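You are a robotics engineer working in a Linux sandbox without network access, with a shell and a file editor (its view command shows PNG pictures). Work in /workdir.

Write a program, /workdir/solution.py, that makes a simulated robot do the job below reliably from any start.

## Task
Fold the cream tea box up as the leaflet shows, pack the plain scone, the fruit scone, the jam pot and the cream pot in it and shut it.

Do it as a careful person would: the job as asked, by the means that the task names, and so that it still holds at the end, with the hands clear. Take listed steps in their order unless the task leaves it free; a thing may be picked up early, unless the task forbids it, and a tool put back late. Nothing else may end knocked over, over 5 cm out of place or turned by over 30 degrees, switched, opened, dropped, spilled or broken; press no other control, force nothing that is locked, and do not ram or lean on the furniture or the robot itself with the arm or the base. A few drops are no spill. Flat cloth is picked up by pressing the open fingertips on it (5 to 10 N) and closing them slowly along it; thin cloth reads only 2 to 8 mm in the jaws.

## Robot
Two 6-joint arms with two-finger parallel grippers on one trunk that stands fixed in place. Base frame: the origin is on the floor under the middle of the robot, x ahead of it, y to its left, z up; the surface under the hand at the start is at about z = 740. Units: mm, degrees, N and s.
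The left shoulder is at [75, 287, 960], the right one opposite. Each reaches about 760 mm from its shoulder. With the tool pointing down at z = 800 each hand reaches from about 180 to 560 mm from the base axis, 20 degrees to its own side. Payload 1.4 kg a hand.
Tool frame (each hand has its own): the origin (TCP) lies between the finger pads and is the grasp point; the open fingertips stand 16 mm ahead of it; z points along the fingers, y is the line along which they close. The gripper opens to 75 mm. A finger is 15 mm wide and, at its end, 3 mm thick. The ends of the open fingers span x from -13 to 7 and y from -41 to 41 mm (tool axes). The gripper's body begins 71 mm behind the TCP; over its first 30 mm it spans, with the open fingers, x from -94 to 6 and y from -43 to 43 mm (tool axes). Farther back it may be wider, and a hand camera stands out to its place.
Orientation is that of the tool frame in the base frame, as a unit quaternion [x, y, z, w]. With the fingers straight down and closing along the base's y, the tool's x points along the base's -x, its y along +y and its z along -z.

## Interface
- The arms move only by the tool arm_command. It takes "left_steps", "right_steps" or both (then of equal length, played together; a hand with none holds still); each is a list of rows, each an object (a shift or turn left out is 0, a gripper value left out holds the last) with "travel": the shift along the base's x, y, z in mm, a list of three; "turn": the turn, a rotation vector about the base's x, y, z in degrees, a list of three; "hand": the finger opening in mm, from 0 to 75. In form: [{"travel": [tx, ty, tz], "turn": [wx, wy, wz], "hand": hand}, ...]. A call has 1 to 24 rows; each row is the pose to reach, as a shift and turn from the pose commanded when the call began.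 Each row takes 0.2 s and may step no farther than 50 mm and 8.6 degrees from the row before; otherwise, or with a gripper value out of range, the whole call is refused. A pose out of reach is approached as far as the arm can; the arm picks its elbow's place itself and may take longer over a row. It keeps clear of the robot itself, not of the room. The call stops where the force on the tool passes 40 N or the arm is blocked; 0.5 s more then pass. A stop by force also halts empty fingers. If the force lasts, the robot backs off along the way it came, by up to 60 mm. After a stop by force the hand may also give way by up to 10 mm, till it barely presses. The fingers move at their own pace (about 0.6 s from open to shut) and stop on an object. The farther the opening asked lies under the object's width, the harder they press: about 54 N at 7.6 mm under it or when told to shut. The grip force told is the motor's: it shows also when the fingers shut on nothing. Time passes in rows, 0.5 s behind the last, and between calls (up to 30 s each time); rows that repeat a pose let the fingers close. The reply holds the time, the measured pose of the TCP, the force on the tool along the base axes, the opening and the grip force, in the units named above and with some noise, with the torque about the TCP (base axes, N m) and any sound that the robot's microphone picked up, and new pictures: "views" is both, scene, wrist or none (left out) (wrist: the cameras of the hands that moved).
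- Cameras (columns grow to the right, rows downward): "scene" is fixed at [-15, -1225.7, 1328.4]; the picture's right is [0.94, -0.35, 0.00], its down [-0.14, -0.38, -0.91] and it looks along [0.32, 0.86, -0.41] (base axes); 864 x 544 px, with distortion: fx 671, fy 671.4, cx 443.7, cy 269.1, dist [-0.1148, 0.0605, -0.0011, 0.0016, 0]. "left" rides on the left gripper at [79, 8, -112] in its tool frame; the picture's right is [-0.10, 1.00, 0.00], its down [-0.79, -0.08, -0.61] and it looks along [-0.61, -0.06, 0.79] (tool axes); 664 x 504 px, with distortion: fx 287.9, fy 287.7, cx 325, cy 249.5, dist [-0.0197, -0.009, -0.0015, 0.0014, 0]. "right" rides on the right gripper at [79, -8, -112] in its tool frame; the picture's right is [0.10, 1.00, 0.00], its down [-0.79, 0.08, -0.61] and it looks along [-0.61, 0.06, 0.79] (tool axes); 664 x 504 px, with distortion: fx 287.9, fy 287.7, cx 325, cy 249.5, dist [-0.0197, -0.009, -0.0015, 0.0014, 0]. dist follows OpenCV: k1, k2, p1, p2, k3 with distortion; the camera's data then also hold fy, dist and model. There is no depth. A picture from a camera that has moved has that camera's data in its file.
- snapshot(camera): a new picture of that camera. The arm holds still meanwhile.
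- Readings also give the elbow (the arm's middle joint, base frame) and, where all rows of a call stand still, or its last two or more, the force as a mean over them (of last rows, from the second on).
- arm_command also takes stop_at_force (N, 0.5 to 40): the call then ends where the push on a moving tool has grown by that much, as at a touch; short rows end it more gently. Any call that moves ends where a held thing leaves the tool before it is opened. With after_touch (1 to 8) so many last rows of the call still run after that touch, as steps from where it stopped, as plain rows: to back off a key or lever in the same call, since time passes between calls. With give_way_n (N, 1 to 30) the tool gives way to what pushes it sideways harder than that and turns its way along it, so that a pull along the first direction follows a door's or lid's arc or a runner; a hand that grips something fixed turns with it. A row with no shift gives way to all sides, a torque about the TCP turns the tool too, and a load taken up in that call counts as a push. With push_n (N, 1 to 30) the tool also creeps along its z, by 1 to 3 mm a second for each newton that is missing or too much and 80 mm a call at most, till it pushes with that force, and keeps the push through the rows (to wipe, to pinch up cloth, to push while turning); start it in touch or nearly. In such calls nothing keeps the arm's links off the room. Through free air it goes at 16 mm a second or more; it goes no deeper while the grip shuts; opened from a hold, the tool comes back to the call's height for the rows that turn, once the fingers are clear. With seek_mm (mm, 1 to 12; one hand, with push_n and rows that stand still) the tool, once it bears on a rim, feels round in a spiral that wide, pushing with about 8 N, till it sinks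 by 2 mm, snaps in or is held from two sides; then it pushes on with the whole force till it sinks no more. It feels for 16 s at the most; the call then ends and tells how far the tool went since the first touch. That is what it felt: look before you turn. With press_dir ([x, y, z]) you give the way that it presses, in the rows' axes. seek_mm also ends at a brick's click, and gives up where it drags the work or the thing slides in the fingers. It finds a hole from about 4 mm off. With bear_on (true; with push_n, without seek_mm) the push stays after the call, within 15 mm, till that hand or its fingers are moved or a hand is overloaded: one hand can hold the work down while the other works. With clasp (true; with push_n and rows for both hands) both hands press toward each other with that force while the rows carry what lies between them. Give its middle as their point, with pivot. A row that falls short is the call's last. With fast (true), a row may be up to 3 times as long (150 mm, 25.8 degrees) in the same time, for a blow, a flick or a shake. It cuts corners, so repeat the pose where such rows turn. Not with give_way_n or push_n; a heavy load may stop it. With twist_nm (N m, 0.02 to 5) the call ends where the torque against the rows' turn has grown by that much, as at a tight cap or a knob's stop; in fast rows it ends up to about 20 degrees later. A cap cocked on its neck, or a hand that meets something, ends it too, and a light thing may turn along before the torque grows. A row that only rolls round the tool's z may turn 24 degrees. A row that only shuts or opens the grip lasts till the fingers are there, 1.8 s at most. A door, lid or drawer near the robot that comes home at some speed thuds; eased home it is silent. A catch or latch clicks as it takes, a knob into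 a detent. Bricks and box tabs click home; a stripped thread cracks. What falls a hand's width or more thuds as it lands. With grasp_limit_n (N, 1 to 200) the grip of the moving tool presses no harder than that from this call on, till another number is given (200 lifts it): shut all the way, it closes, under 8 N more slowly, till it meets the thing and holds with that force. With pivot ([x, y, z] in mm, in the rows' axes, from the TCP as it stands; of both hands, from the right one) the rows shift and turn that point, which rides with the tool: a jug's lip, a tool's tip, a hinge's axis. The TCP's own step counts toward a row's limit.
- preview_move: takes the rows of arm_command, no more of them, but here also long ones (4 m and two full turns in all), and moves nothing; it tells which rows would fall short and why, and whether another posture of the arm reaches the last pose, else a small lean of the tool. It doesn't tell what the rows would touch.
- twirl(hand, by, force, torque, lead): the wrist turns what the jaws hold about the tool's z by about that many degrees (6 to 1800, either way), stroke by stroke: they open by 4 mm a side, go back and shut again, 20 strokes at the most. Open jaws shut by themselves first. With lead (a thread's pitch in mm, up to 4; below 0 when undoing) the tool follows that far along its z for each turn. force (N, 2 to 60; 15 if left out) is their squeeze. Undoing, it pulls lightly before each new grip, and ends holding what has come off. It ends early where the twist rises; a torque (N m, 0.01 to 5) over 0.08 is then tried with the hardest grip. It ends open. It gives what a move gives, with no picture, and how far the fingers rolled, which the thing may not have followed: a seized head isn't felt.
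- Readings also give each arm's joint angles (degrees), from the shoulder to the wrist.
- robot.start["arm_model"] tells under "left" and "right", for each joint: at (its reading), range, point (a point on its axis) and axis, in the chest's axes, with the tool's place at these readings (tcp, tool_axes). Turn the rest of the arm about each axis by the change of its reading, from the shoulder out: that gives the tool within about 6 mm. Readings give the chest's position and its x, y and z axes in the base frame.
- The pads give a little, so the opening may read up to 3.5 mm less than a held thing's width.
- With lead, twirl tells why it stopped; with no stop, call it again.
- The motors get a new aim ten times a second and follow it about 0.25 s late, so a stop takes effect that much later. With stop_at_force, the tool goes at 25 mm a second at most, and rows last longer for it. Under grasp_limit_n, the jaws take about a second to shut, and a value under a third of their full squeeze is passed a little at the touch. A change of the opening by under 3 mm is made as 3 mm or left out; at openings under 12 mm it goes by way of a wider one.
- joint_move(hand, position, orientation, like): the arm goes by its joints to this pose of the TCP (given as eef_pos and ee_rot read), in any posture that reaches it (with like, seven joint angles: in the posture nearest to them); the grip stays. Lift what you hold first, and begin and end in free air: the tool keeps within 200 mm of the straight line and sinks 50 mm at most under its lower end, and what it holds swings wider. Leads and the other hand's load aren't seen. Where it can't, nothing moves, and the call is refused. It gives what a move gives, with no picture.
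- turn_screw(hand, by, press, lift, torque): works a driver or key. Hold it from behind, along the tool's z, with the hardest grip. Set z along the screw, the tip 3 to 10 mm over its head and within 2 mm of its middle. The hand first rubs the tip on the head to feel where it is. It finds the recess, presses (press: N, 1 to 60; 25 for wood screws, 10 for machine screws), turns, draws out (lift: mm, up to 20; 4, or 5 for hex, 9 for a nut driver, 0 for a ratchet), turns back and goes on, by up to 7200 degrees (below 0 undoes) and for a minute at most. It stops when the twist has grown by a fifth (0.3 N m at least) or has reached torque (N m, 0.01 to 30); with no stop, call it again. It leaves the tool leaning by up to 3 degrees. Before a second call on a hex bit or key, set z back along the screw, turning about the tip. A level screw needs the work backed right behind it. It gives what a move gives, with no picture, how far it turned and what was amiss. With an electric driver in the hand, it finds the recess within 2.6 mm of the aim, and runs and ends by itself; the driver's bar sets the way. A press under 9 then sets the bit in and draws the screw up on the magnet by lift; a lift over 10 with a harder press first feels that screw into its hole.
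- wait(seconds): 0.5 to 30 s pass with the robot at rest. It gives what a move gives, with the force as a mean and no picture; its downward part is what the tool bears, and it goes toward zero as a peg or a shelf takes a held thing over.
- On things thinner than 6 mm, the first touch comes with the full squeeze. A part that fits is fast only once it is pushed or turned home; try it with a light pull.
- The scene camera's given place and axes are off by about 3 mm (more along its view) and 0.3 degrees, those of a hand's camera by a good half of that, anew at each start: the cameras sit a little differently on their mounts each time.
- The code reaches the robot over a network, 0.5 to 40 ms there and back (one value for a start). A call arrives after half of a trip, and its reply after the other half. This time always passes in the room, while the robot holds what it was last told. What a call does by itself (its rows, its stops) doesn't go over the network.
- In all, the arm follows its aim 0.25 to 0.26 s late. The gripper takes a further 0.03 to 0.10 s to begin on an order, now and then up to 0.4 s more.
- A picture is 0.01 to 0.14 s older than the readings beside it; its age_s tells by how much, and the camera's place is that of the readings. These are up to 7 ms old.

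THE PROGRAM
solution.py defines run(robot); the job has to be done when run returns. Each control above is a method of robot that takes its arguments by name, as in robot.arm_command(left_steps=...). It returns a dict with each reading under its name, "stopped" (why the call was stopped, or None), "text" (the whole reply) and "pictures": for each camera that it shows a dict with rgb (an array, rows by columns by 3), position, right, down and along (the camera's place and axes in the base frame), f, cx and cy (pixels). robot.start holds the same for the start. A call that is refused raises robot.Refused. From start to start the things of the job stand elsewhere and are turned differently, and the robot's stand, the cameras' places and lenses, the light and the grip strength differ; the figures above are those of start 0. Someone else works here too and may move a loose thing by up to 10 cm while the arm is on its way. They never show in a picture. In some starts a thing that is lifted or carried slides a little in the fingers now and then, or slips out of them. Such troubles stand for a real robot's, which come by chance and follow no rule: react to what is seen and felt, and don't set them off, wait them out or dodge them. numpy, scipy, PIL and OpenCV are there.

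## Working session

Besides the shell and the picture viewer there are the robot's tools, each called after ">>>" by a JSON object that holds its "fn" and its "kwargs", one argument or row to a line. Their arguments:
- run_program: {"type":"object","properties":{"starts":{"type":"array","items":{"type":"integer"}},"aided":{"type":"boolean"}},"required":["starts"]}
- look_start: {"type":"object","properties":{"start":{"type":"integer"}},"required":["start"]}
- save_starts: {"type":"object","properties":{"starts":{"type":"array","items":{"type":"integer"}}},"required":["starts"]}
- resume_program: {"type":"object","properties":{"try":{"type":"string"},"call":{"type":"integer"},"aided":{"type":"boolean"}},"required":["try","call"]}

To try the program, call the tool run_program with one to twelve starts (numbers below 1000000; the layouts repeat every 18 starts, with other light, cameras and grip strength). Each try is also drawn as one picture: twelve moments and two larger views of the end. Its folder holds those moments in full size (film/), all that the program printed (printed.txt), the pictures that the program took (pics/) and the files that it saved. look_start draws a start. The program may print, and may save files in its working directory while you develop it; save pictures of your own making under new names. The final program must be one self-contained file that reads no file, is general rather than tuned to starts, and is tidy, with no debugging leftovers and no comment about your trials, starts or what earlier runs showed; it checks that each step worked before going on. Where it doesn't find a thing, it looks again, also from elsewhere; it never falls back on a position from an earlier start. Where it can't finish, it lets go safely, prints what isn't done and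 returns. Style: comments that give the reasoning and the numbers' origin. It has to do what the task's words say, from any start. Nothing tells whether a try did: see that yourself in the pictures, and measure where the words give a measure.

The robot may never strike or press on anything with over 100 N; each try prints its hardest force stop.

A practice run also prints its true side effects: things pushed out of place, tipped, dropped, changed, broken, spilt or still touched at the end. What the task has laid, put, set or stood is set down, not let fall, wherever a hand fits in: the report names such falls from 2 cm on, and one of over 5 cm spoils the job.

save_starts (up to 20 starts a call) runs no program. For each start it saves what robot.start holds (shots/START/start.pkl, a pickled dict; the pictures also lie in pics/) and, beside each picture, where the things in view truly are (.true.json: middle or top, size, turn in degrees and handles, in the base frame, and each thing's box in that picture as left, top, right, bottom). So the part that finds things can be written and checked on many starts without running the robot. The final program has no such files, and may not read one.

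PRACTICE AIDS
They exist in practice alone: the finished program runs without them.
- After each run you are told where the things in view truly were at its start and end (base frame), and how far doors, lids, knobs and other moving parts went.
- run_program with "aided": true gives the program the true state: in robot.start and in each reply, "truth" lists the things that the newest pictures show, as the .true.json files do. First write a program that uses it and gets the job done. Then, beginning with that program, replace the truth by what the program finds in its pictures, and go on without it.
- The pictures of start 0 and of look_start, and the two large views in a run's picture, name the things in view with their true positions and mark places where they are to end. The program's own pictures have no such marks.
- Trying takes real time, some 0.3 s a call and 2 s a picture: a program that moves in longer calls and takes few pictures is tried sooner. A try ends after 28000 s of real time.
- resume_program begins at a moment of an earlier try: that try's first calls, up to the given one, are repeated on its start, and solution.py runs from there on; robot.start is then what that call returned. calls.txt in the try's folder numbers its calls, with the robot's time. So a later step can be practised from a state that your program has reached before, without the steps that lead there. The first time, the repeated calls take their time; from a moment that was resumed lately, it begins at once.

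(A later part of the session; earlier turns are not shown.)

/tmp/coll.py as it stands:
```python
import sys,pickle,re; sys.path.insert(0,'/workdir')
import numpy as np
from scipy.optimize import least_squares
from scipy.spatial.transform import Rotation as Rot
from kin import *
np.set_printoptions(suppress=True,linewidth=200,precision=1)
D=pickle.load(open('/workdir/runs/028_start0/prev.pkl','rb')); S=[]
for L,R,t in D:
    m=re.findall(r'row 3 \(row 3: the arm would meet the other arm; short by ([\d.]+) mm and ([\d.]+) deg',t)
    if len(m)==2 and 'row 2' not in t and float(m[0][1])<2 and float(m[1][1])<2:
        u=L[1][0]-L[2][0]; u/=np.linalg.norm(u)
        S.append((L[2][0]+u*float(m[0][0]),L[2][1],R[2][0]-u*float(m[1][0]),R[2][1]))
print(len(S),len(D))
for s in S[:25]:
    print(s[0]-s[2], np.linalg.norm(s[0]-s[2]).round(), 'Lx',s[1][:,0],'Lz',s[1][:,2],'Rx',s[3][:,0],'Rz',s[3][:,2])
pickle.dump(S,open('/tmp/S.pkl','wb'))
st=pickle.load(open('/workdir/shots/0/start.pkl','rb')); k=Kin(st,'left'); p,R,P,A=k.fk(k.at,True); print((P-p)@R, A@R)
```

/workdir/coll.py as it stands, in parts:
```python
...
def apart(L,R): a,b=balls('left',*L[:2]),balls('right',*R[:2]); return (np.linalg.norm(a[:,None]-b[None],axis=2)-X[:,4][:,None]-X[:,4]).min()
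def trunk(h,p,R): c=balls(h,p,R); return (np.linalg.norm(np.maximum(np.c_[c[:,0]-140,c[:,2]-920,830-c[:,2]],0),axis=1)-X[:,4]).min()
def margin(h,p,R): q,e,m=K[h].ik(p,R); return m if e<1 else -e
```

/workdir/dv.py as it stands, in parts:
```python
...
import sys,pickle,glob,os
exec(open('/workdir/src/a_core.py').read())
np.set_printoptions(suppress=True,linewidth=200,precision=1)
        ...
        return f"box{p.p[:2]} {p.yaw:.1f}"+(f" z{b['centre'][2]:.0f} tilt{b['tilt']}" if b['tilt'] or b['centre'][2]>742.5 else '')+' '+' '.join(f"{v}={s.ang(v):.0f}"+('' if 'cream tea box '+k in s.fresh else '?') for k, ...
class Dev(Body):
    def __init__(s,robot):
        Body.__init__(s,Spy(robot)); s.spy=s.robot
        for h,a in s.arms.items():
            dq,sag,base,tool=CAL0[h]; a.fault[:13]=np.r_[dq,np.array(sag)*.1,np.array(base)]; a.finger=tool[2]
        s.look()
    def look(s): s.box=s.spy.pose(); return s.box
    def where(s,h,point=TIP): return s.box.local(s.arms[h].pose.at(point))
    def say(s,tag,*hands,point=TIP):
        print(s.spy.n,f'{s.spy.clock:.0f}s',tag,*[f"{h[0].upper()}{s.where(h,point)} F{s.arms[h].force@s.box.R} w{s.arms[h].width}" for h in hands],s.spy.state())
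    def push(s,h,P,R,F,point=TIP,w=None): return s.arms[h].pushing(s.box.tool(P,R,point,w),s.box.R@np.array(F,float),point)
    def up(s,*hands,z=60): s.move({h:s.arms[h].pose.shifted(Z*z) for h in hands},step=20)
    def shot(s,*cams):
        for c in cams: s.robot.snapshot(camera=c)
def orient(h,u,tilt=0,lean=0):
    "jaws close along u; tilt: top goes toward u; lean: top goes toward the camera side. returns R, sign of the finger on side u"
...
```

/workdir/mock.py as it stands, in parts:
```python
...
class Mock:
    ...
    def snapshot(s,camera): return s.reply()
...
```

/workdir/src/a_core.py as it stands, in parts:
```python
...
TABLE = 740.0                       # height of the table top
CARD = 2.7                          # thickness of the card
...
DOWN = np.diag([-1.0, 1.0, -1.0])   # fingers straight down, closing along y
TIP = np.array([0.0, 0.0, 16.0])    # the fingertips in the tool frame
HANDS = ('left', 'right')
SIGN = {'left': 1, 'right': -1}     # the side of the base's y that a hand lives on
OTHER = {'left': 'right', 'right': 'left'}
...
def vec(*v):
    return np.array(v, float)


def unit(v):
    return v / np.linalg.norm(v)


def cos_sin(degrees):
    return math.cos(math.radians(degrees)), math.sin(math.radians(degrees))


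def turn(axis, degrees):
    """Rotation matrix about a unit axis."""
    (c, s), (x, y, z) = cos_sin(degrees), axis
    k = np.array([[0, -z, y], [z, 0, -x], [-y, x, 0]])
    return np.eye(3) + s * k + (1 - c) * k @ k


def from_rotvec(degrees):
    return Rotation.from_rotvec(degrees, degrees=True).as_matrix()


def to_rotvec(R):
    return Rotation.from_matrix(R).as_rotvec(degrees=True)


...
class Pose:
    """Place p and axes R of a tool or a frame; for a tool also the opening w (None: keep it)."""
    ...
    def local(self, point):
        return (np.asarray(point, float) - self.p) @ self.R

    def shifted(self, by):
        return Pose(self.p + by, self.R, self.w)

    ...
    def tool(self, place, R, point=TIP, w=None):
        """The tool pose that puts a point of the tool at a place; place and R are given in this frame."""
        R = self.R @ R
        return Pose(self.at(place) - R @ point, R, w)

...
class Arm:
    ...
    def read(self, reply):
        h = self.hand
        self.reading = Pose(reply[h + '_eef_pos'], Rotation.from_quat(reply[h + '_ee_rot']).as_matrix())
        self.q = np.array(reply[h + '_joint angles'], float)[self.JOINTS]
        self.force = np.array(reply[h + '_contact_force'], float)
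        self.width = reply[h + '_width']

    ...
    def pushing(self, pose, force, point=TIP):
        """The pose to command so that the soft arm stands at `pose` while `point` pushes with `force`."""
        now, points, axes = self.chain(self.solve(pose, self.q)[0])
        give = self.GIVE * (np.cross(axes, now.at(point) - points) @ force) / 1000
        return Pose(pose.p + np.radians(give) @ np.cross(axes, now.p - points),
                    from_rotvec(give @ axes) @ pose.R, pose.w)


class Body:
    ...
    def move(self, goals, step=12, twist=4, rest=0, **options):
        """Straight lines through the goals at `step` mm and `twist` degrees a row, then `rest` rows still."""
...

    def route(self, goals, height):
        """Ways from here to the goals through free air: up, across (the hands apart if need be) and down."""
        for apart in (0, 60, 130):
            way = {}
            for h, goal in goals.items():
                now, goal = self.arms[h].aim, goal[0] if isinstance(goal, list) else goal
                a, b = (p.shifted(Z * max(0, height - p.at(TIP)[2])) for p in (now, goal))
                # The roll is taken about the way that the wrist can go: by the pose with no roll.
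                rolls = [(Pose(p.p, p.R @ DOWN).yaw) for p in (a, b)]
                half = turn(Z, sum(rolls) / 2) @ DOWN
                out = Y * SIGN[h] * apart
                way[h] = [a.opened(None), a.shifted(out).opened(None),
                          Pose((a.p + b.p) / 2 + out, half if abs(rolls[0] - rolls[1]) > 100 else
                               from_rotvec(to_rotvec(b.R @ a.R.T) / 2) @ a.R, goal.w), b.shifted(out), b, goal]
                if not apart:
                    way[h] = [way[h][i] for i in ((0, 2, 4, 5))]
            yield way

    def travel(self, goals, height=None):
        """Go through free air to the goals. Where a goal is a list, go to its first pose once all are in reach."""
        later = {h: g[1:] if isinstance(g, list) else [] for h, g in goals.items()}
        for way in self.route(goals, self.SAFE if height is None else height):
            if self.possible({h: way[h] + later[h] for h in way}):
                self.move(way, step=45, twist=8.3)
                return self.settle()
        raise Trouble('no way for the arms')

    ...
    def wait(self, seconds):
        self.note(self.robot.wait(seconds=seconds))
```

View /tmp/a.png

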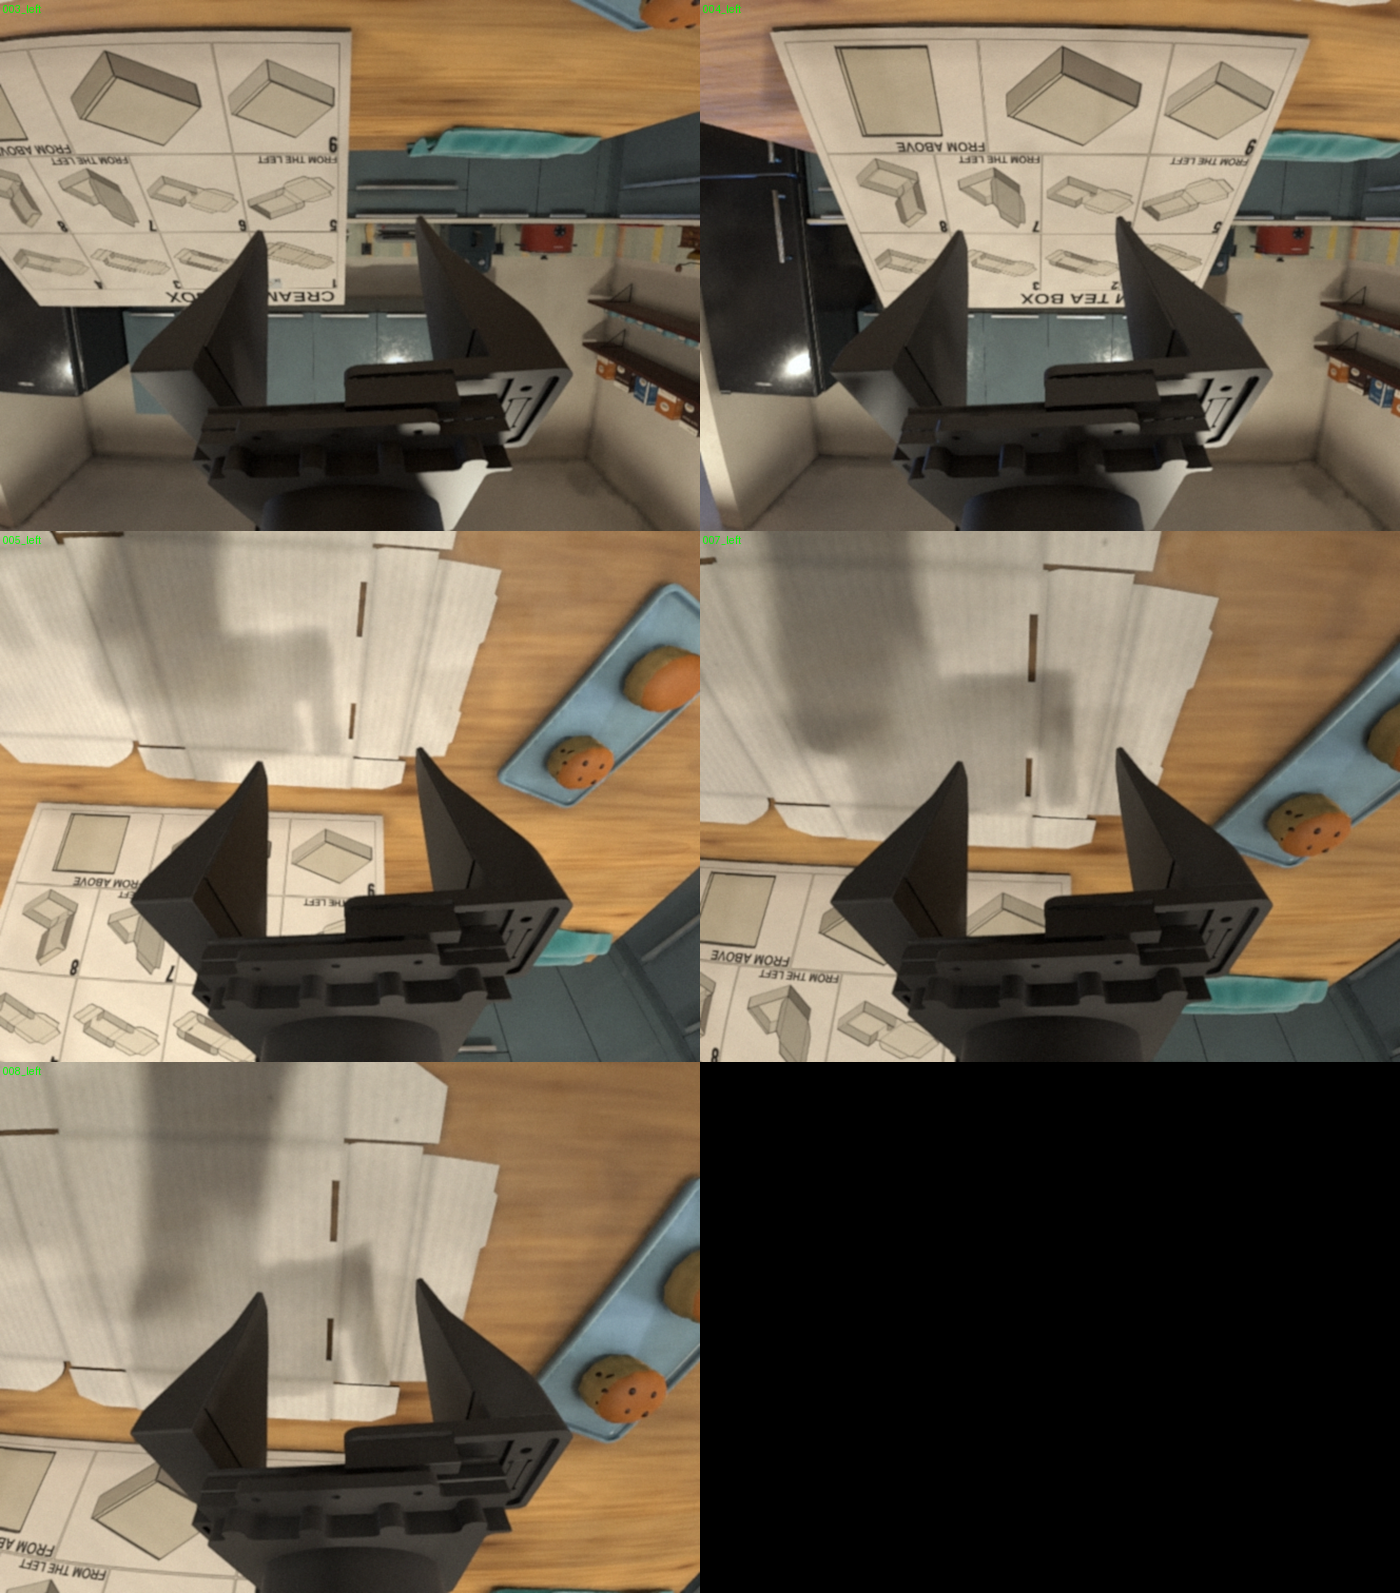

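```bash
cd /workdir
cat > src/c_fold.py <<'E'


# ---------------------------------------------------------------- folding

def stance(hand, across, tilt=0, lean=0):
    """Tool axes in the box frame. The jaws close along `across`; the tool's top goes `tilt` degrees that way
    and `lean` degrees toward its camera, which sits on the hand's own side or toward the robot."""
    R = DOWN if abs(across[1]) > 0.5 else turn(Z, -90 * SIGN[hand]) @ DOWN
    return turn(np.cross(Z, R[:, 0]), lean) @ turn(np.cross(Z, across), tilt) @ R


def corner(R, side=None, width=0):
    """The lowest point of the pad on that side, in the tool frame; the tip is 13 mm wide."""
    return vec(np.clip(40 * -R[2, 0], -6, 7), 0 if side is None else np.sign(R[:, 1] @ side) * width / 2, TIP[2])


class Folder(Body):
    """Works the card. Places, axes and forces are given in the frame of the box."""

    def place(self, hand, spot, R, point=TIP, width=None, force=None):
        """The command that puts a point of the tool on a spot, where it pushes with a force."""
        pose = self.box.tool(spot, R, point, width)
        return pose if force is None else self.arms[hand].pushing(pose, self.box.R @ force, point)

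    def where(self, hand, point=TIP):
        return self.box.local(self.arms[hand].pose.at(point))

    def rise(self, *hands, height=None):
        height = self.SAFE if height is None else height
        now = {h: self.arms[h].pose for h in hands}
        self.move({h: p.shifted(Z * max(5, height - p.at(TIP)[2])) for h, p in now.items()}, step=20)

    def holder(self, hand, x, y, force=27, lean=22):
        """Poses over, on and pressing a spot of flat card with the shut fingers."""
        R = stance(hand, X, 0, lean)
        spot, point = vec(x, y, CARD), corner(R)
        return [self.place(hand, spot + 45 * Z, R, point, 0), self.place(hand, spot, R, point),
                self.place(hand, spot, R, point, force=-force * Z)]

    def touch(self, hand, spot, R, point, force=4):
        """Lower a fingertip onto the table; gives the height to command for that force. Past the edge: -5."""
        arm = self.arms[hand]
        self.move({hand: self.place(hand, spot + 9 * Z, R, point)}, rest=2)
        free, z = arm.force[2], 1.0
        while z > -7:
            self.move({hand: self.place(hand, spot + z * Z, R, point)}, step=5, rest=2)
            felt = arm.force[2] - free
            if felt > 3:
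                return z + (felt - force) / 1.6
            z -= 2.5
        return -5

    def sweep(self, hand, holding, hinge, out, length, end, stiff, lean=22, dwell=10, squeeze=1.0):
        """Fold a panel that lies on the table: a pad bears on its edge, lifts it and pushes it over."""
        width, tilt = 30, 10
        R = stance(hand, out, tilt, lean)
        point = corner(R, out, width)
        r = length - 13

        def at(angle):
            c, s = cos_sin(angle)
            if angle < 90:
                spot = hinge + out * (length * c + CARD / 2 * s) + Z * (min(length * s, r) + 1.5)
                inward = squeeze * stiff * np.interp(angle, (10, 20, 35, 60, 90), (2.7, 2.1, 1.5, 1.15, 1.0))
                force = -out * inward + Z * np.clip((stiff - inward * s) / c, 0, stiff)
            else:
                normal = Z * c - out * s
                spot = hinge + r * (out * c + Z * s) - normal * CARD / 2
                force = normal * stiff * np.interp(angle, (90, 135), (1.0, length / r))
            return self.place(hand, spot, stance(hand, out, np.interp(angle, (45, 90), (tilt, 0)), lean), point,
                              force=force)

        start = vec(*(hinge + out * (length + 6))[:2], 0)
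        angles = [a for a in (10, 20, 32, 45, 60, 75, 90, 105, 120, 135, 150) if a < end - 5] + [end]
        self.travel({OTHER[hand]: holding[0], hand: self.place(hand, start + 45 * Z, R, point, width)})
        self.move({OTHER[hand]: holding[1:], hand: self.place(hand, start + 15 * Z, R, point)})
        z = self.touch(hand, start, R, point)
        self.say(f'touch {z:.1f}', hand, point=point); self.say('holder', OTHER[hand], point=vec(7,0,16))
        self.move({hand: self.place(hand, start - out * 6 + Z * (z + 1), R, point,
                                    force=-out * 2.7 * stiff * squeeze)}, step=8)
        self.say('push', hand, point=point)
        self.move({hand: [at(a) for a in angles[:3]]}, step=7)
        self.say('lifted', hand, point=point)
        if (self.where(hand, point) - hinge) @ out < length * 0.85 - 14:
            self.rise(hand)
            return False
        self.move({hand: [at(a) for a in angles[3:]]}, step=6)
        self.say('swept', hand, point=point)
        self.wait(dwell)
        self.say('held', hand, point=point)
        c, s = cos_sin(end * 0.5)
        back = hinge + out * (length * c + 12) + Z * length
        self.move({hand: [at(a) for a in angles[::-1] if a > 85][1:] +
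                   [self.place(hand, back, R, point), self.place(hand, back + 25 * Z, R, point)]})
        self.say('off', hand, point=point)
        return True
E
python3 - <<'E'
s=open('/workdir/dv.py').read()
s=s.replace("exec(open('/workdir/src/a_core.py').read())","exec(open('/workdir/src/a_core.py').read()); exec(open('/workdir/src/c_fold.py').read())")
s=s.replace("class Dev(Body):","class Dev(Folder):").replace("    def where(s,h,point=TIP): return s.box.local(s.arms[h].pose.at(point))\n","")
s=s[:s.index("    def push(s,h")]+"""    def shot(s,*cams):
        for c in cams: s.robot.snapshot(camera=c)
"""
open('/workdir/dv.py','w').write(s)
E
cat > solution.py <<'E'
def run(robot):
    exec(open('/workdir/dv.py').read(),globals())
    d=Dev(robot)
    d.sweep('right',d.holder('left',0,60),vec(-84,-50,CARD/2),-X,43,138,4.5)
    d.rise('left','right'); d.look()
    d.sweep('left',d.holder('right',0,-60),vec(84,50,CARD/2),X,43,138,4.5)
E
python3 mock.py 355 30 0;  python3 mock.py 385 0 0 | grep -v '^[0-9]'; python3 mock.py 355 95 0 | grep -v '^[0-9]'; python3 mock.py 355 -25 0 | grep -v '^[0-9]'; cat runs/025_start0/calls.txt | head -40; cat runs/025_start0/printed.txt | head -20
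```

```text
   ! 1 preview_move ['would fall short row 3 apart/trunk/margin [ 1. -8. 45.] at left[349.  90. 840.] right[233. -28. 844.]']
   ! 2 preview_move ['would fall short row 4 apart/trunk/margin [99. -8. 34.] at left[348. 149. 840.] right[233. -89. 844.]']
   ! 3 preview_move ['would fall short row 4 apart/trunk/margin [220.  -8.  24.] at left[346. 218. 839.] right[ 234. -159.  844.]']
   ! 1 preview_move ['would fall short row 3 apart/trunk/margin [-1.  3. 40.] at left[389.  60. 822.] right[257. -46. 825.]']
   ! 2 preview_move ['would fall short row 5 apart/trunk/margin [-1.  3. 40.] at left[389.  60. 822.] right[257. -46. 825.]']
   ! 3 preview_move ['would fall short row 5 apart/trunk/margin [-1.  3. 40.] at left[389.  60. 822.] right[257. -46. 825.]']
   ! 1 preview_move ['would fall short row 3 apart/trunk/margin [-2. -8. 53.] at left[349. 149. 836.] right[232.  34. 841.]']
   ! 2 preview_move ['would fall short row 4 apart/trunk/margin [96. -8. 44.] at left[348. 208. 836.] right[232. -26. 841.]']
   ! 3 preview_move ['would fall short row 4 apart/trunk/margin [219.  -8.  32.] at left[347. 275. 836.] right[232. -97. 841.]']
   ! 1 preview_move ['would fall short row 3 apart/trunk/margin [ 1. -8. 36.] at left[350.  41. 841.] right[233. -78. 844.]']
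   ! 2 preview_move ['would fall short row 4 apart/trunk/margin [100.  -8.  27.] at left[349. 101. 840.] right[ 234. -139.  844.]']
   ! 3 preview_move ['would fall short row 4 apart/trunk/margin [222.  -8.  20.] at left[347. 169. 839.] right[ 235. -210.  844.]']
1 2.8 s arm_command
2 4.1 s arm_command
3 5.9 s arm_command
4 7.2 s arm_command
5 9.6 s arm_command
6 10.9 s arm_command
7 12.7 s arm_command
8 14.1 s arm_command
9 15.0 s arm_command
10 16.4 s arm_command
11 20.2 s arm_command
12 21.6 s arm_command
13 22.5 s arm_command
14 23.9 s arm_command
15 25.8 s arm_command
16 27.2 s arm_command
17 28.2 s arm_command
18 29.5 s arm_command
19 31.1 s arm_command
20 32.5 s arm_command
21 33.6 s arm_command
22 35.8 s arm_command
23 39.0 s arm_command
24 40.7 s arm_command
25 43.1 s arm_command
26 44.5 s arm_command
27 45.4 s arm_command
28 46.4 s arm_command
29 47.3 s arm_command
30 48.6 s arm_command
31 49.7 s arm_command
32 50.9 s arm_command
33 51.9 s arm_command
34 52.8 s arm_command
35 54.0 s arm_command
36 74.5 s wait
37 76.3 s arm_command
38 77.8 s arm_command
      box[443.   8.] z741 -3.4 tilt0 
zero left 10.4 -1.0 -0.8 [0.57, 1.51, np.float64(0.10462147489286255)]
      box[443.   8.] z742 -3.4 tilt0 
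zero right 10.4 -3.2 -3.0 [0.67, 0.5, np.float64(1.809166692605515)]
11 drag t=20.2 | L tip[-12.   45.    2.2] lag[-16.3   6.1  -1.8] 4.0d F[ 5.7 -0.5  8.4] w0.0 | R tip[ -10.  -198.1    0.9] lag[-18.1  -0.7  -1.2] 4.0d F[ 4.1 -2.5 11.9] w0.0
      box[376.  17.] z741 -1.1 tilt0 
      box[374.  17.] z741 -1.1 tilt0 
15 drag t=25.8 | L tip[-12.9  47.1   2. ] lag[-15.5   3.9  -1.7] 3.5d F[6.2 0.3 9.6] w0.0 | R tip[ -18.4 -198.7    1.5] lag[-10.2  -0.2  -1.7] 2.0d F[ 4.3 -0.1  5.4] w0.0
      box[358.  18.] z741 -1.1 tilt0 
      box[357.  18.] z741 -1.1 tilt0 
      box[357.  18.] z742 -1.1 tilt0 
19 drag t=31.1 | L tip[-14.2  48.9   2.1] lag[-14.2   2.5  -1.9] 3.3d F[ 6.9  1.3 10.1] w0.0 | R tip[ -18.2 -199.6    1.4] lag[-9.5  1.  -1.5] 2.0d F[ 1.9 -2.6  5.7] w0.0
      box[354.  18.] z741 -0.6 tilt0 
      box[353.  19.] z742 -0.6 tilt0 
22 hold t=35.8 | L tip[-0.9 69.4 -3.1] lag[  6.3   1.2 -13.8] 1.7d F[ 0.3  0.5 29.9] w0.0
      box[353.  19.] z741 -0.6 tilt0 
   0 [4.4 3.1 0.8] [-5.7 -2.   2.6]
      box[353.  19.] z741 -0.6 tilt0 RS=12
   15 [ 3.8  3.2 -0.8] [-4.8  1.3 -5.7]
      box[354.  18.] z742 -0.6 tilt0 RS=21Traceback (most recent call last):
  File "/workdir/mock.py", line 45, in <module>
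    m=Mock([float(x) for x in sys.argv[1:4]] or (443,8,-3.4)); runpy.run_path('solution.py')['run'](m); print('worst',np.round(m.worst),'time',m.t)
                                                               ~~~~~~~~~~~~~~~~~~~~~~~~~~~~~~~~~~~~^^^
  File "solution.py", line 4, in run
    d.sweep('right',d.holder('left',0,60),vec(-84,-50,CARD/2),-X,43,138,4.5)
    ~~~~~~~^^^^^^^^^^^^^^^^^^^^^^^^^^^^^^^^^^^^^^^^^^^^^^^^^^^^^^^^^^^^^^^^^
  File "<string>", line 75, in sweep
  File "<string>", line 255, in travel
<run_path>.Trouble: no way for the arms
Traceback (most recent call last):
  File "/workdir/mock.py", line 45, in <module>
    m=Mock([float(x) for x in sys.argv[1:4]] or (443,8,-3.4)); runpy.run_path('solution.py')['run'](m); print('worst',np.round(m.worst),'time',m.t)
                                                               ~~~~~~~~~~~~~~~~~~~~~~~~~~~~~~~~~~~~^^^
  File "solution.py", line 4, in run
    d.sweep('right',d.holder('left',0,60),vec(-84,-50,CARD/2),-X,43,138,4.5)
    ~~~~~~~^^^^^^^^^^^^^^^^^^^^^^^^^^^^^^^^^^^^^^^^^^^^^^^^^^^^^^^^^^^^^^^^^
  File "<string>", line 75, in sweep
  File "<string>", line 255, in travel
<run_path>.Trouble: no way for the arms
Traceback (most recent call last):
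  File "/workdir/mock.py", line 45, in <module>
    m=Mock([float(x) for x in sys.argv[1:4]] or (443,8,-3.4)); runpy.run_path('solution.py')['run'](m); print('worst',np.round(m.worst),'time',m.t)
                                                               ~~~~~~~~~~~~~~~~~~~~~~~~~~~~~~~~~~~~^^^
  File "solution.py", line 4, in run
    d.sweep('right',d.holder('left',0,60),vec(-84,-50,CARD/2),-X,43,138,4.5)
    ~~~~~~~^^^^^^^^^^^^^^^^^^^^^^^^^^^^^^^^^^^^^^^^^^^^^^^^^^^^^^^^^^^^^^^^^
  File "<string>", line 75, in sweep
  File "<string>", line 255, in travel
<run_path>.Trouble: no way for the arms
Traceback (most recent call last):
  File "/workdir/mock.py", line 45, in <module>
    m=Mock([float(x) for x in sys.argv[1:4]] or (443,8,-3.4)); runpy.run_path('solution.py')['run'](m); print('worst',np.round(m.worst),'time',m.t)
                                                               ~~~~~~~~~~~~~~~~~~~~~~~~~~~~~~~~~~~~^^^
  File "solution.py", line 4, in run
    d.sweep('right',d.holder('left',0,60),vec(-84,-50,CARD/2),-X,43,138,4.5)
    ~~~~~~~^^^^^^^^^^^^^^^^^^^^^^^^^^^^^^^^^^^^^^^^^^^^^^^^^^^^^^^^^^^^^^^^^
  File "<string>", line 75, in sweep
  File "<string>", line 255, in travel
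<run_path>.Trouble: no way for the arms
```

```bash
cd /workdir; cat > /tmp/geo.py <<'E'
import sys; sys.path.insert(0,'/workdir')
exec(open('/workdir/src/a_core.py').read()); exec(open('/workdir/src/c_fold.py').read())
import coll
np.set_printoptions(suppress=True,linewidth=200,precision=0)
def tp(box,spot,R,point): p=box.tool(spot,R,point); return (p.p,p.R)
def ev(L,R): return np.array([coll.apart(L,R),min(coll.trunk('left',*L),coll.trunk('right',*R)),coll.margin('left',*L),coll.margin('right',*R)])
E
cat > /tmp/g1.py <<'E'
exec(open('/tmp/geo.py').read())
for bx,by in ((355,30),(385,-10),(355,95)):
  box=Pose((bx,by,740),np.eye(3))
  for h,sx in (('right',-1),('left',1)):
    o=OTHER[h]; s=SIGN[h]
    for wl,hl in ((22,22),(30,22),(30,30),(38,30),(38,38),(30,None),(38,None)):
        RH=DOWN if hl is None else stance(o,X,0,hl); out=[]
        for x,z,t,hz in ((133,68,10,68),(133,0,10,3),(115,30,10,3),(85,30,0,3),(60,20,0,3)):
            R=stance(h,X*sx,t,wl); W=tp(box,(sx*x,s*60,z),R,corner(R,X*sx,30)); H=tp(box,(-sx*10,-s*62,hz),RH,corner(RH))
            out.append(ev(*((W,H) if h=='left' else (H,W))))
        print(bx,by,h,wl,hl,np.min(out[1:],0),out[0])
E
python3 /tmp/g1.py
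```

```text
355 30 right 22 22 [-8. -0. 59. 37.] [10. -8. 55. 42.]
355 30 right 30 22 [ 9.  0. 59. 29.] [23. -8. 55. 34.]
355 30 right 30 30 [15.  0. 54. 29.] [34. -8. 58. 34.]
355 30 right 38 30 [27.  0. 54. 22.] [43. -8. 58. 26.]
355 30 right 38 38 [33.  0. 50. 22.] [50. -8. 54. 26.]
355 30 right 30 None [-1.  0. 48. 29.] [46. -8. 37. 34.]
355 30 right 38 None [-1.  0. 48. 22.] [50. -8. 37. 26.]
355 30 left 22 22 [ -4. 108.  31.  64.] [ 19. 108.  20.  57.]
355 30 left 30 22 [ -2. 108.  36.  64.] [ 18. 108.  25.  57.]
355 30 left 30 30 [  8. 108.  36.  57.] [ 29. 108.  25.  61.]
355 30 left 38 30 [ 22. 108.  40.  57.] [ 36. 108.  29.  61.]
355 30 left 38 38 [ 30. 109.  40.  51.] [ 48. 108.  29.  55.]
355 30 left 30 None [-6. 89. 36. 45.] [-6. 97. 25. 34.]
355 30 left 38 None [ 9. 89. 40. 45.] [10. 97. 29. 34.]
385 -10 right 22 22 [-8. 14. 63. 33.] [10. 12. 51. 38.]
385 -10 right 30 22 [ 9. 18. 63. 27.] [23. 12. 51. 31.]
385 -10 right 30 30 [15. 18. 63. 27.] [34. 12. 58. 31.]
385 -10 right 38 30 [27. 24. 63. 21.] [43. 12. 58. 25.]
385 -10 right 38 38 [33. 24. 55. 21.] [50. 12. 55. 25.]
385 -10 right 30 None [-1. 18. 40. 27.] [46. 12. 29. 31.]
385 -10 right 38 None [-1. 24. 40. 21.] [50. 12. 29. 25.]
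385 -10 left 22 22 [ -4. 138.  17.  63.] [ 19. 138.  -2.  54.]
385 -10 left 30 22 [ -2. 138.  27.  63.] [ 18. 138.  15.  54.]
385 -10 left 30 30 [  8. 138.  27.  59.] [ 29. 138.  15.  61.]
385 -10 left 38 30 [ 22. 138.  33.  59.] [ 36. 138.  22.  61.]
385 -10 left 38 38 [ 30. 138.  33.  55.] [ 48. 138.  22.  55.]
385 -10 left 30 None [ -6. 119.  27.  45.] [ -6. 125.  15.  34.]
385 -10 left 38 None [  9. 119.  33.  45.] [ 10. 125.  22.  34.]
355 95 right 22 22 [-8. -0. 51. 52.] [10. -8. 51. 56.]
355 95 right 30 22 [ 9.  0. 51. 43.] [23. -8. 51. 47.]
355 95 right 30 30 [15.  0. 48. 43.] [34. -8. 48. 47.]
355 95 right 38 30 [27.  0. 48. 35.] [43. -8. 48. 39.]
355 95 right 38 38 [33.  0. 44. 35.] [50. -8. 44. 39.]
355 95 right 30 None [-1.  0. 53. 43.] [46. -8. 41. 47.]
355 95 right 38 None [-1.  0. 53. 35.] [50. -8. 41. 39.]
355 95 left 22 22 [ -4. 108.  32.  65.] [ 19. 108.  21.  54.]
355 95 left 30 22 [ -2. 108.  34.  65.] [ 18. 108.  23.  54.]
355 95 left 30 30 [  8. 108.  34.  67.] [ 29. 108.  23.  64.]
355 95 left 38 30 [ 22. 108.  32.  67.] [ 36. 108.  24.  64.]
355 95 left 38 38 [ 30. 109.  32.  61.] [ 48. 108.  24.  61.]
355 95 left 30 None [-6. 89. 34. 37.] [-6. 97. 23. 26.]
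355 95 left 38 None [ 9. 89. 32. 37.] [10. 97. 24. 26.]
```

```bash
cd /workdir; sed -i 's/width, tilt = 30, 10/width, tilt = 75, 10/; s/force=27, lean=22/force=28, lean=31/; s/lean=22, dwell/lean=33, dwell/' src/c_fold.py
cat > solution.py <<'E'
def run(robot):
    exec(open('/workdir/dv.py').read(),globals())
    d=Dev(robot)
    d.sweep('right',d.holder('left',0,58),vec(-84,-62,CARD/2),-X,43,138,4.5)
    d.rise('left','right'); d.look()
    d.sweep('left',d.holder('right',0,-58),vec(84,62,CARD/2),X,43,138,4.5)
E
for a in "360 30 0" "385 -10 0" "360 95 0" "360 -25 0" "400 0 0"; do python3 mock.py $a 2>&1| grep -v '^[0-9]' | tail -4; done
```

```text
    ~~~~~~~^^^^^^^^^^^^^^^^^^^^^^^^^^^^^^^^^^^^^^^^^^^^^^^^^^^^^^^^^^^^^^^^^
  File "<string>", line 75, in sweep
  File "<string>", line 255, in travel
<run_path>.Trouble: no way for the arms
worst [16. 24.  3.] time 34.1
worst [13.  0.  3.] time 33.7
    ~~~~~~~^^^^^^^^^^^^^^^^^^^^^^^^^^^^^^^^^^^^^^^^^^^^^^^^^^^^^^^^^^^^^^^^^
  File "<string>", line 75, in sweep
  File "<string>", line 255, in travel
<run_path>.Trouble: no way for the arms
worst [16. 37.  3.] time 34.1
```

```bash
cd /workdir; python3 - <<'E'
s=open('src/a_core.py').read()
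a=s.index("    def route(self"); b=s.index("    def travel(self")
s=s[:a]+'''    def routes(self, goals, height):
        """Ways from here to the goals: up, across and down; first straight, then with the hands ever more apart."""
        for apart in (None, 0, 60, 130):
            way = {}
            for h, goal in goals.items():
                now, goal = self.arms[h].aim, goal[0] if isinstance(goal, list) else goal
                a, b = (p.shifted(Z * max(0, height - p.at(TIP)[2])) for p in (now, goal))
                # The wrist cannot roll through half a turn from DOWN, so a wide roll goes by way of the middle.
                rolls = [Pose(p.p, p.R @ DOWN).yaw for p in (a, b)]
                half = (turn(Z, sum(rolls) / 2) @ DOWN if abs(rolls[0] - rolls[1]) > 100 else
                        from_rotvec(to_rotvec(b.R @ a.R.T) / 2) @ a.R)
                across = [Pose((a.p + b.p) / 2, half, goal.w)]
                if apart is not None:
                    # Between x = 300 and 390 a hand is clear of the trunk and well within reach.
                    across = [p.shifted(vec(np.clip(p.p[0], 300, 390) - p.p[0], SIGN[h] * apart, 0))
                              for p in [a] + across + [b]]
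                way[h] = [a] + across + [b, goal]
            yield way

'''+s[b:]
s=s.replace("self.route(goals","self.routes(goals")
open('src/a_core.py','w').write(s)
E
for a in "360 30 0" "385 -10 0" "360 95 0" "360 -25 0" "400 0 0"; do python3 mock.py $a 2>&1| grep -v '^[0-9]' | tail -4; done
```

```text
    ~~~~~~~^^^^^^^^^^^^^^^^^^^^^^^^^^^^^^^^^^^^^^^^^^^^^^^^^^^^^^^^^^^^^^^^^
  File "<string>", line 75, in sweep
  File "<string>", line 256, in travel
<run_path>.Trouble: no way for the arms
worst [16. 24.  3.] time 34.1
worst [13.  0.  3.] time 33.7
    ~~~~~~~^^^^^^^^^^^^^^^^^^^^^^^^^^^^^^^^^^^^^^^^^^^^^^^^^^^^^^^^^^^^^^^^^
  File "<string>", line 75, in sweep
  File "<string>", line 256, in travel
<run_path>.Trouble: no way for the arms
worst [16. 37.  3.] time 34.1
```

```bash
cd /workdir; python3 mock.py 360 30 0 2>&1 | head -8;  python3 mock.py 360 -25 0 2>&1 | head -5; python3 - <<'E'
exec(open('/tmp/geo.py').read())
print(coll.K['left'].__dict__.get('lo'),coll.K['left'].__dict__.get('hi'))
E
cat kin.py
```

```text
   ! 1 preview_move ['would fall short row 4 apart/trunk/margin [23. -0. 31.] at left[363.  91. 803.] right[254. -34. 811.]']
   ! 2 preview_move ['would fall short row 6 apart/trunk/margin [23. -0. 31.] at left[363.  91. 803.] right[254. -34. 811.]']
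   ! 3 preview_move ['would fall short row 6 apart/trunk/margin [23. -0. 31.] at left[363.  91. 803.] right[254. -34. 811.]']
   ! 4 preview_move ['would fall short row 6 apart/trunk/margin [23. -0. 31.] at left[363.  91. 803.] right[254. -34. 811.]']
Traceback (most recent call last):
  File "/workdir/mock.py", line 45, in <module>
    m=Mock([float(x) for x in sys.argv[1:4]] or (443,8,-3.4)); runpy.run_path('solution.py')['run'](m); print('worst',np.round(m.worst),'time',m.t)
                                                               ~~~~~~~~~~~~~~~~~~~~~~~~~~~~~~~~~~~~^^^
Traceback (most recent call last):
None None
import numpy as np
from scipy.spatial.transform import Rotation as Rot
J=[0,1,3,4,5,6]
def rod(a,t):
    K=np.array([[0,-a[2],a[1]],[a[2],0,-a[0]],[-a[1],a[0],0]])
    return np.eye(3)+np.sin(t)*K+(1-np.cos(t))*K@K
class Kin:
    def __init__(s,start,side):
        m=start['arm_model'][side]; c=np.array(start['chest position'])
        s.at=np.array(m['at'])[J]; s.rng=np.array(m['range'])[J]; s.pt=np.array(m['point'])[J]+c
        s.ax=np.array(m['axis'])[J]; s.ax/=np.linalg.norm(s.ax,axis=1)[:,None]
        s.tcp=np.array(m['tcp'])+c; u,_,v=np.linalg.svd(np.array(m['tool_axes']).T); s.R=u@v
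    def fk(s,q,full=False):
        R=np.eye(3);t=np.zeros(3);P=[];A=[]
        for i in range(6):
            P.append(R@s.pt[i]+t);A.append(R@s.ax[i])
            r=rod(s.ax[i],np.radians(q[i]-s.at[i])); t=t+R@(s.pt[i]-r@s.pt[i]); R=R@r
        p=R@s.tcp+t
        return (p,R@s.R,np.array(P),np.array(A)) if full else (p,R@s.R)
    def ik(s,p,R,q=None):
        q=s.at.copy() if q is None else np.array(q,float)
        for it in range(60):
            pp,RR,P,A=s.fk(q,True)
            e=np.r_[p-pp,200*Rot.from_matrix(R@RR.T).as_rotvec()]
            if np.abs(e).max()<0.02: break
            Jm=np.r_[np.cross(A,pp-P).T,200*A.T]
            dq=np.degrees(np.linalg.solve(Jm.T@Jm+25*np.eye(6),Jm.T@e)); dq*=min(1,20/np.abs(dq).max())
            q=q+dq
        return q,np.linalg.norm(e),min((q-s.rng[:,0]).min(),(s.rng[:,1]-q).min())
```

```bash
cd /workdir; cat >> src/c_fold.py <<'E'

    def slide(self, goal):
        """Draw the flat blank to a pose, with the shut fingers of both hands pressed on it."""
        spots = {'left': vec(-20, 50, CARD), 'right': vec(-20, -200, CARD)}
        for _ in range(4):
            if np.linalg.norm(self.box.p - goal.p) < 6 and abs(self.box.yaw - goal.yaw) < 2:
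                return
            R = {h: stance(h, X, 0, 15) for h in HANDS}
            self.travel({h: self.place(h, spots[h] + 20 * Z, R[h], corner(R[h]), 0) for h in HANDS}, TABLE + 25)
            paths = {}
            for h, arm in self.arms.items():
                point = corner(R[h])
                here, there = self.box.tool(spots[h], R[h], point), goal.tool(spots[h], R[h], point)
                # The card slides under two thirds of the pressing force.
                force = 7 * (0.75 * unit(there.p - here.p) - Z)
                paths[h] = [here, arm.pushing(here, -7 * Z, point), arm.pushing(there, force, point)]
            self.move(paths, step=9, twist=2, rest=2)
            self.say('drawn', *HANDS)
            self.rise(*HANDS, height=TABLE + 25)
            self.look()
E
cat > solution.py <<'E'
def run(robot):
    exec(open('/workdir/dv.py').read(),globals())
    d=Dev(robot)
    d.slide(Pose((395,25,740),np.eye(3)))
    d.sweep('right',d.holder('left',0,58),vec(-84,-62,CARD/2),-X,43,138,4.5)
    d.rise('left','right'); d.look()
    d.sweep('left',d.holder('right',0,-58),vec(84,62,CARD/2),X,43,138,4.5)
    d.rise('left','right'); d.say('end')
E
for a in "395 25 0" "398 -25 0" "443 8 -4"; do python3 mock.py $a 2>&1| grep -v '^[0-9]' | tail -4; done
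```

```text
worst [14. 33.  3.] time 35.60000000000001
worst [16. 38.  3.] time 59.60000000000002
    ~~~~~~~^^^^^^^^^^^^^^^^^^^^^^^^^^^^^^^^^^^^^^^^^^^^^^^^^^^^^^^^^^^^^^^
  File "<string>", line 75, in sweep
  File "<string>", line 256, in travel
<run_path>.Trouble: no way for the arms
```

>>> {"fn": "run_program", "kwargs": {
  "starts": [0],
  "aided": true
}}

```text
start 0: the program crashed; ended at 29 s after 19 calls; force stops 1, the hardest at 43 N; side effects: tea carton is still touched; picture: runs/035_start0/film.png
truly, at the start (base frame, mm): cream tea box middle [443.0, 8.0, 741.0], turned 176.0 degrees; plain scone middle [447.0, 347.0, 760.0], turned 157.0 degrees; cream tea box inside top [442.0, 6.0, 743.0], turned 176.0 degrees; fruit scone middle [530.0, 312.0, 760.0], turned -163.0 degrees; jam pot middle [465.0, -460.0, 760.0], turned 110.0 degrees; cream pot middle [380.0, -490.0, 759.0], turned 110.0 degrees; cream tea box right back ear middle [330.0, -95.0, 741.0], turned to 0.0 degrees (shut 90.0, open 0.0); cream tea box right lid wing middle [333.0, -205.0, 741.0], turned to 0.0 degrees (shut 90.0, open 0.0); cream tea box right front ear middle [344.0, 127.0, 741.0], turned to -0.0 degrees (shut 90.0, open 0.0); cream tea box right side middle [337.0, 15.0, 741.0], turned to 0.0 degrees (shut 90.0, open 0.0); cream tea box lid middle [429.0, -208.0, 741.0], turned to 0.0 degrees (shut 90.0, open 0.0); cream tea box back wall middle [436.0, -103.0, 741.0], turned to -0.0 degrees (shut 90.0, open 0.0); cream tea box front wall middle [450.0, 118.0, 741.0], turned to -0.0 degrees (shut 90.0, open 0.0); cream tea box wall top middle [451.0, 143.0, 741.0], turned to 0.0 degrees (shut 90.0, open 0.0); cream tea box lid flap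 middle [423.0, -309.0, 741.0], turned to 0.0 degrees (shut 90.0, open 0.0); cream tea box inner wall middle [453.0, 168.0, 741.0], turned to 0.0 degrees (shut 90.0, open 0.0)
truly, at the end (base frame, mm): cream tea box middle [395.0, 26.0, 741.0], turned 179.0 degrees; plain scone middle [447.0, 347.0, 760.0], turned 157.0 degrees; cream tea box inside top [395.0, 24.0, 743.0], turned 179.0 degrees; fruit scone middle [530.0, 312.0, 760.0], turned -163.0 degrees; jam pot middle [465.0, -460.0, 760.0], turned 110.0 degrees; cream pot middle [380.0, -490.0, 759.0], turned 110.0 degrees; cream tea box right back ear middle [288.0, -83.0, 742.0], turned to 0.0 degrees (shut 90.0, open 0.0); cream tea box front wall middle [397.0, 137.0, 742.0], turned to 0.0 degrees (shut 90.0, open 0.0); cream tea box right side middle [289.0, 27.0, 742.0], turned to 0.1 degrees (shut 90.0, open 0.0); cream tea box wall top middle [397.0, 161.0, 742.0], turned to 0.0 degrees (shut 90.0, open 0.0); cream tea box inner wall middle [398.0, 186.0, 742.0], turned to -0.0 degrees (shut 90.0, open 0.0); cream tea box back wall middle [393.0, -85.0, 741.0], turned to 0.0 degrees (shut 90.0, open 0.0); cream tea box right front ear middle [291.0, 140.0, 742.0], turned to 0.0 degrees (shut 90.0, open 0.0); cream tea box left front ear middle [502.0, 137.0, 742.0], turned to 0.0 degrees (shut 90.0, open 0.0); cream tea box left side middle [501.0, 24.0, 742.0], turned to 0.2 degrees (shut 90.0, open 0.0); cream tea box right lid wing middle [296.0, -192.0, 742.0], turned to 0.3 degrees (shut 90.0, open 0.0)
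truly, parts that move: cream tea box right back ear turns from 90 (shut) to 0 (open) degrees: 0 at the start, 0 to 0 on the way, 0 at the end; cream tea box right lid wing turns from 90 (shut) to 0 (open) degrees: 0 at the start, 0 to 0.3 on the way, 0.3 at the end; cream tea box right front ear turns from 90 (shut) to 0 (open) degrees: -0 at the start, -0 to -0 on the way, 0 at the end; cream tea box right side turns from 90 (shut) to 0 (open) degrees: 0 at the start, 0 to 0.1 on the way, 0.1 at the end; cream tea box lid turns from 90 (shut) to 0 (open) degrees: 0 at the start, -0.2 to 0 on the way, -0 at the end; cream tea box back wall turns from 90 (shut) to 0 (open) degrees: -0 at the start, -0 to 0.1 on the way, 0 at the end; cream tea box front wall turns from 90 (shut) to 0 (open) degrees: -0 at the start, -0 to -0 on the way, 0 at the end; cream tea box wall top turns from 90 (shut) to 0 (open) degrees: 0 at the start, 0 to 0 on the way, 0 at the end
3 8s drawn L[-70.5  57.3   0.3] F[ 7.3 -0.5 14.4] w0.0 R[ -61.2 -181.4    0.7] F[ 5.7 -2.6 13. ] w0.0 box[412.  20.] -2.3 
7 14s drawn L[-32.9  46.4   0.5] F[ 5.9  0.7 13.7] w0.0 R[ -29.9 -193.     1.2] F[ 5.9 -2.9 13.2] w0.0 box[404.  22.] -2.3 
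11 19s drawn L[-31.1  46.8   0.2] F[ 6.6 -0.6 15. ] w0.0 R[  12.4 -186.2    5.1] F[-1.6  0.2  0.6] w0.0 box[399.  24.] -1.1 
18 28s touch -0.4 R[-133.9  -62.2   -0.7] F[-0.5 -2.   7.1] w74.9 box[395.  26.] -1.1 
18 28s holder L[-10.8  65.6  -8.5] F[-1.   4.  37.3] w0.0 box[395.  26.] -1.1 
   ! 19 arm_command ['stops so far: 1, the hardest at 43 N', 'stopped in row 4 (left hand): the force on the tool passed its limit at 43 N (the readings are from after the stop); the commanded pose is now the measured one']
Traceback (most recent call last):
  File "solution.py", line 5, in run
    d.sweep('right',d.holder('left',0,58),vec(-84,-62,CARD/2),-X,43,138,4.5)
    ~~~~~~~^^^^^^^^^^^^^^^^^^^^^^^^^^^^^^^^^^^^^^^^^^^^^^^^^^^^^^^^^^^^^^^^^
  File "<string>", line 79, in sweep
  File "<string>", line 223, in move
<run_path>.Trouble: stopped in row 4 (left hand): the force on the tool passed its limit at 43 N (the readings are from after the stop); the commanded pose is now the measured one
```

```bash
cd /workdir; python3 - <<'E'
s=open('src/c_fold.py').read()
a=s.index("    def holder(self"); b=s.index("    def touch(self")
s=s[:a]+'''    def over(self, hand, spot, lean=31):
        """The pose from which the shut fingers come down to hold a spot of flat card."""
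        R = stance(hand, X, 0, lean)
        return self.place(hand, vec(*spot, 30), R, corner(R), 0)

    def hold(self, hand, spot, lean=31, force=28):
        """Press the card down. The force is set by the reading, well short of the arm's stop at 40 N."""
        R = stance(hand, X, 0, lean)
        spot, point, asked = vec(*spot, CARD), corner(R), force - 12
        self.move({hand: [self.place(hand, spot, R, point), self.place(hand, spot, R, point, force=-asked * Z)]},
                  rest=1)
        asked += force - self.arms[hand].force[2]
        self.move({hand: self.place(hand, spot, R, point, force=-asked * Z)})
        self.say(f'hold {asked:.0f}', hand, point=point)

'''+s[b:]
s=s.replace("""        self.travel({OTHER[hand]: holding[0], hand: self.place(hand, start + 45 * Z, R, point, width)})
        self.move({OTHER[hand]: holding[1:], hand: self.place(hand, start + 15 * Z, R, point)})
""","""        self.travel({OTHER[hand]: self.over(OTHER[hand], held), hand: self.place(hand, start + 30 * Z, R, point, width)})
        self.hold(OTHER[hand], held)
""").replace("hand, holding, hinge","hand, held, hinge").replace("; self.say('holder', OTHER[hand], point=vec(7,0,16))","").replace("self.say('push', hand, point=point)","self.say('push', hand, OTHER[hand], point=point)").replace("self.say('swept', hand, point=point)","self.say('swept', hand, OTHER[hand], point=point)")
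s=s.replace("""                here, there = self.box.tool(spots[h], R[h], point), goal.tool(spots[h], R[h], point)
                # The card slides under two thirds of the pressing force.
                force = 7 * (0.75 * unit(there.p - here.p) - Z)
                paths[h] = [here, arm.pushing(here, -7 * Z, point), arm.pushing(there, force, point)]
""","""                here, there = self.box.tool(spots[h], R[h], point), goal.tool(spots[h], R[h], point)
                # The card slides under two thirds of the pressing force, and the fingers creep on it meanwhile.
                way = there.p - here.p
                force = 5 * way / max(6, np.linalg.norm(way)) - 5 * Z
                paths[h] = [here, arm.pushing(here, -5 * Z, point), arm.pushing(there.shifted(way / 4), force, point)]
""")
open('src/c_fold.py','w').write(s)
E
cat > solution.py <<'E'
def run(robot):
    exec(open('/workdir/dv.py').read(),globals())
    d=Dev(robot)
    d.slide(Pose((395,25,740),np.eye(3)))
    d.sweep('right',(0,58),vec(-84,-62,CARD/2),-X,43,138,4.5)
    d.rise('left','right'); d.look()
    d.sweep('left',(0,-58),vec(84,62,CARD/2),X,43,138,4.5)
    d.rise('left','right'); d.say('end')
E
for a in "395 25 0" ; do python3 mock.py $a 2>&1| grep -v '^[0-9]' | tail -4; done
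```

```text
worst [13. 33.  3.] time 36.60000000000001
```

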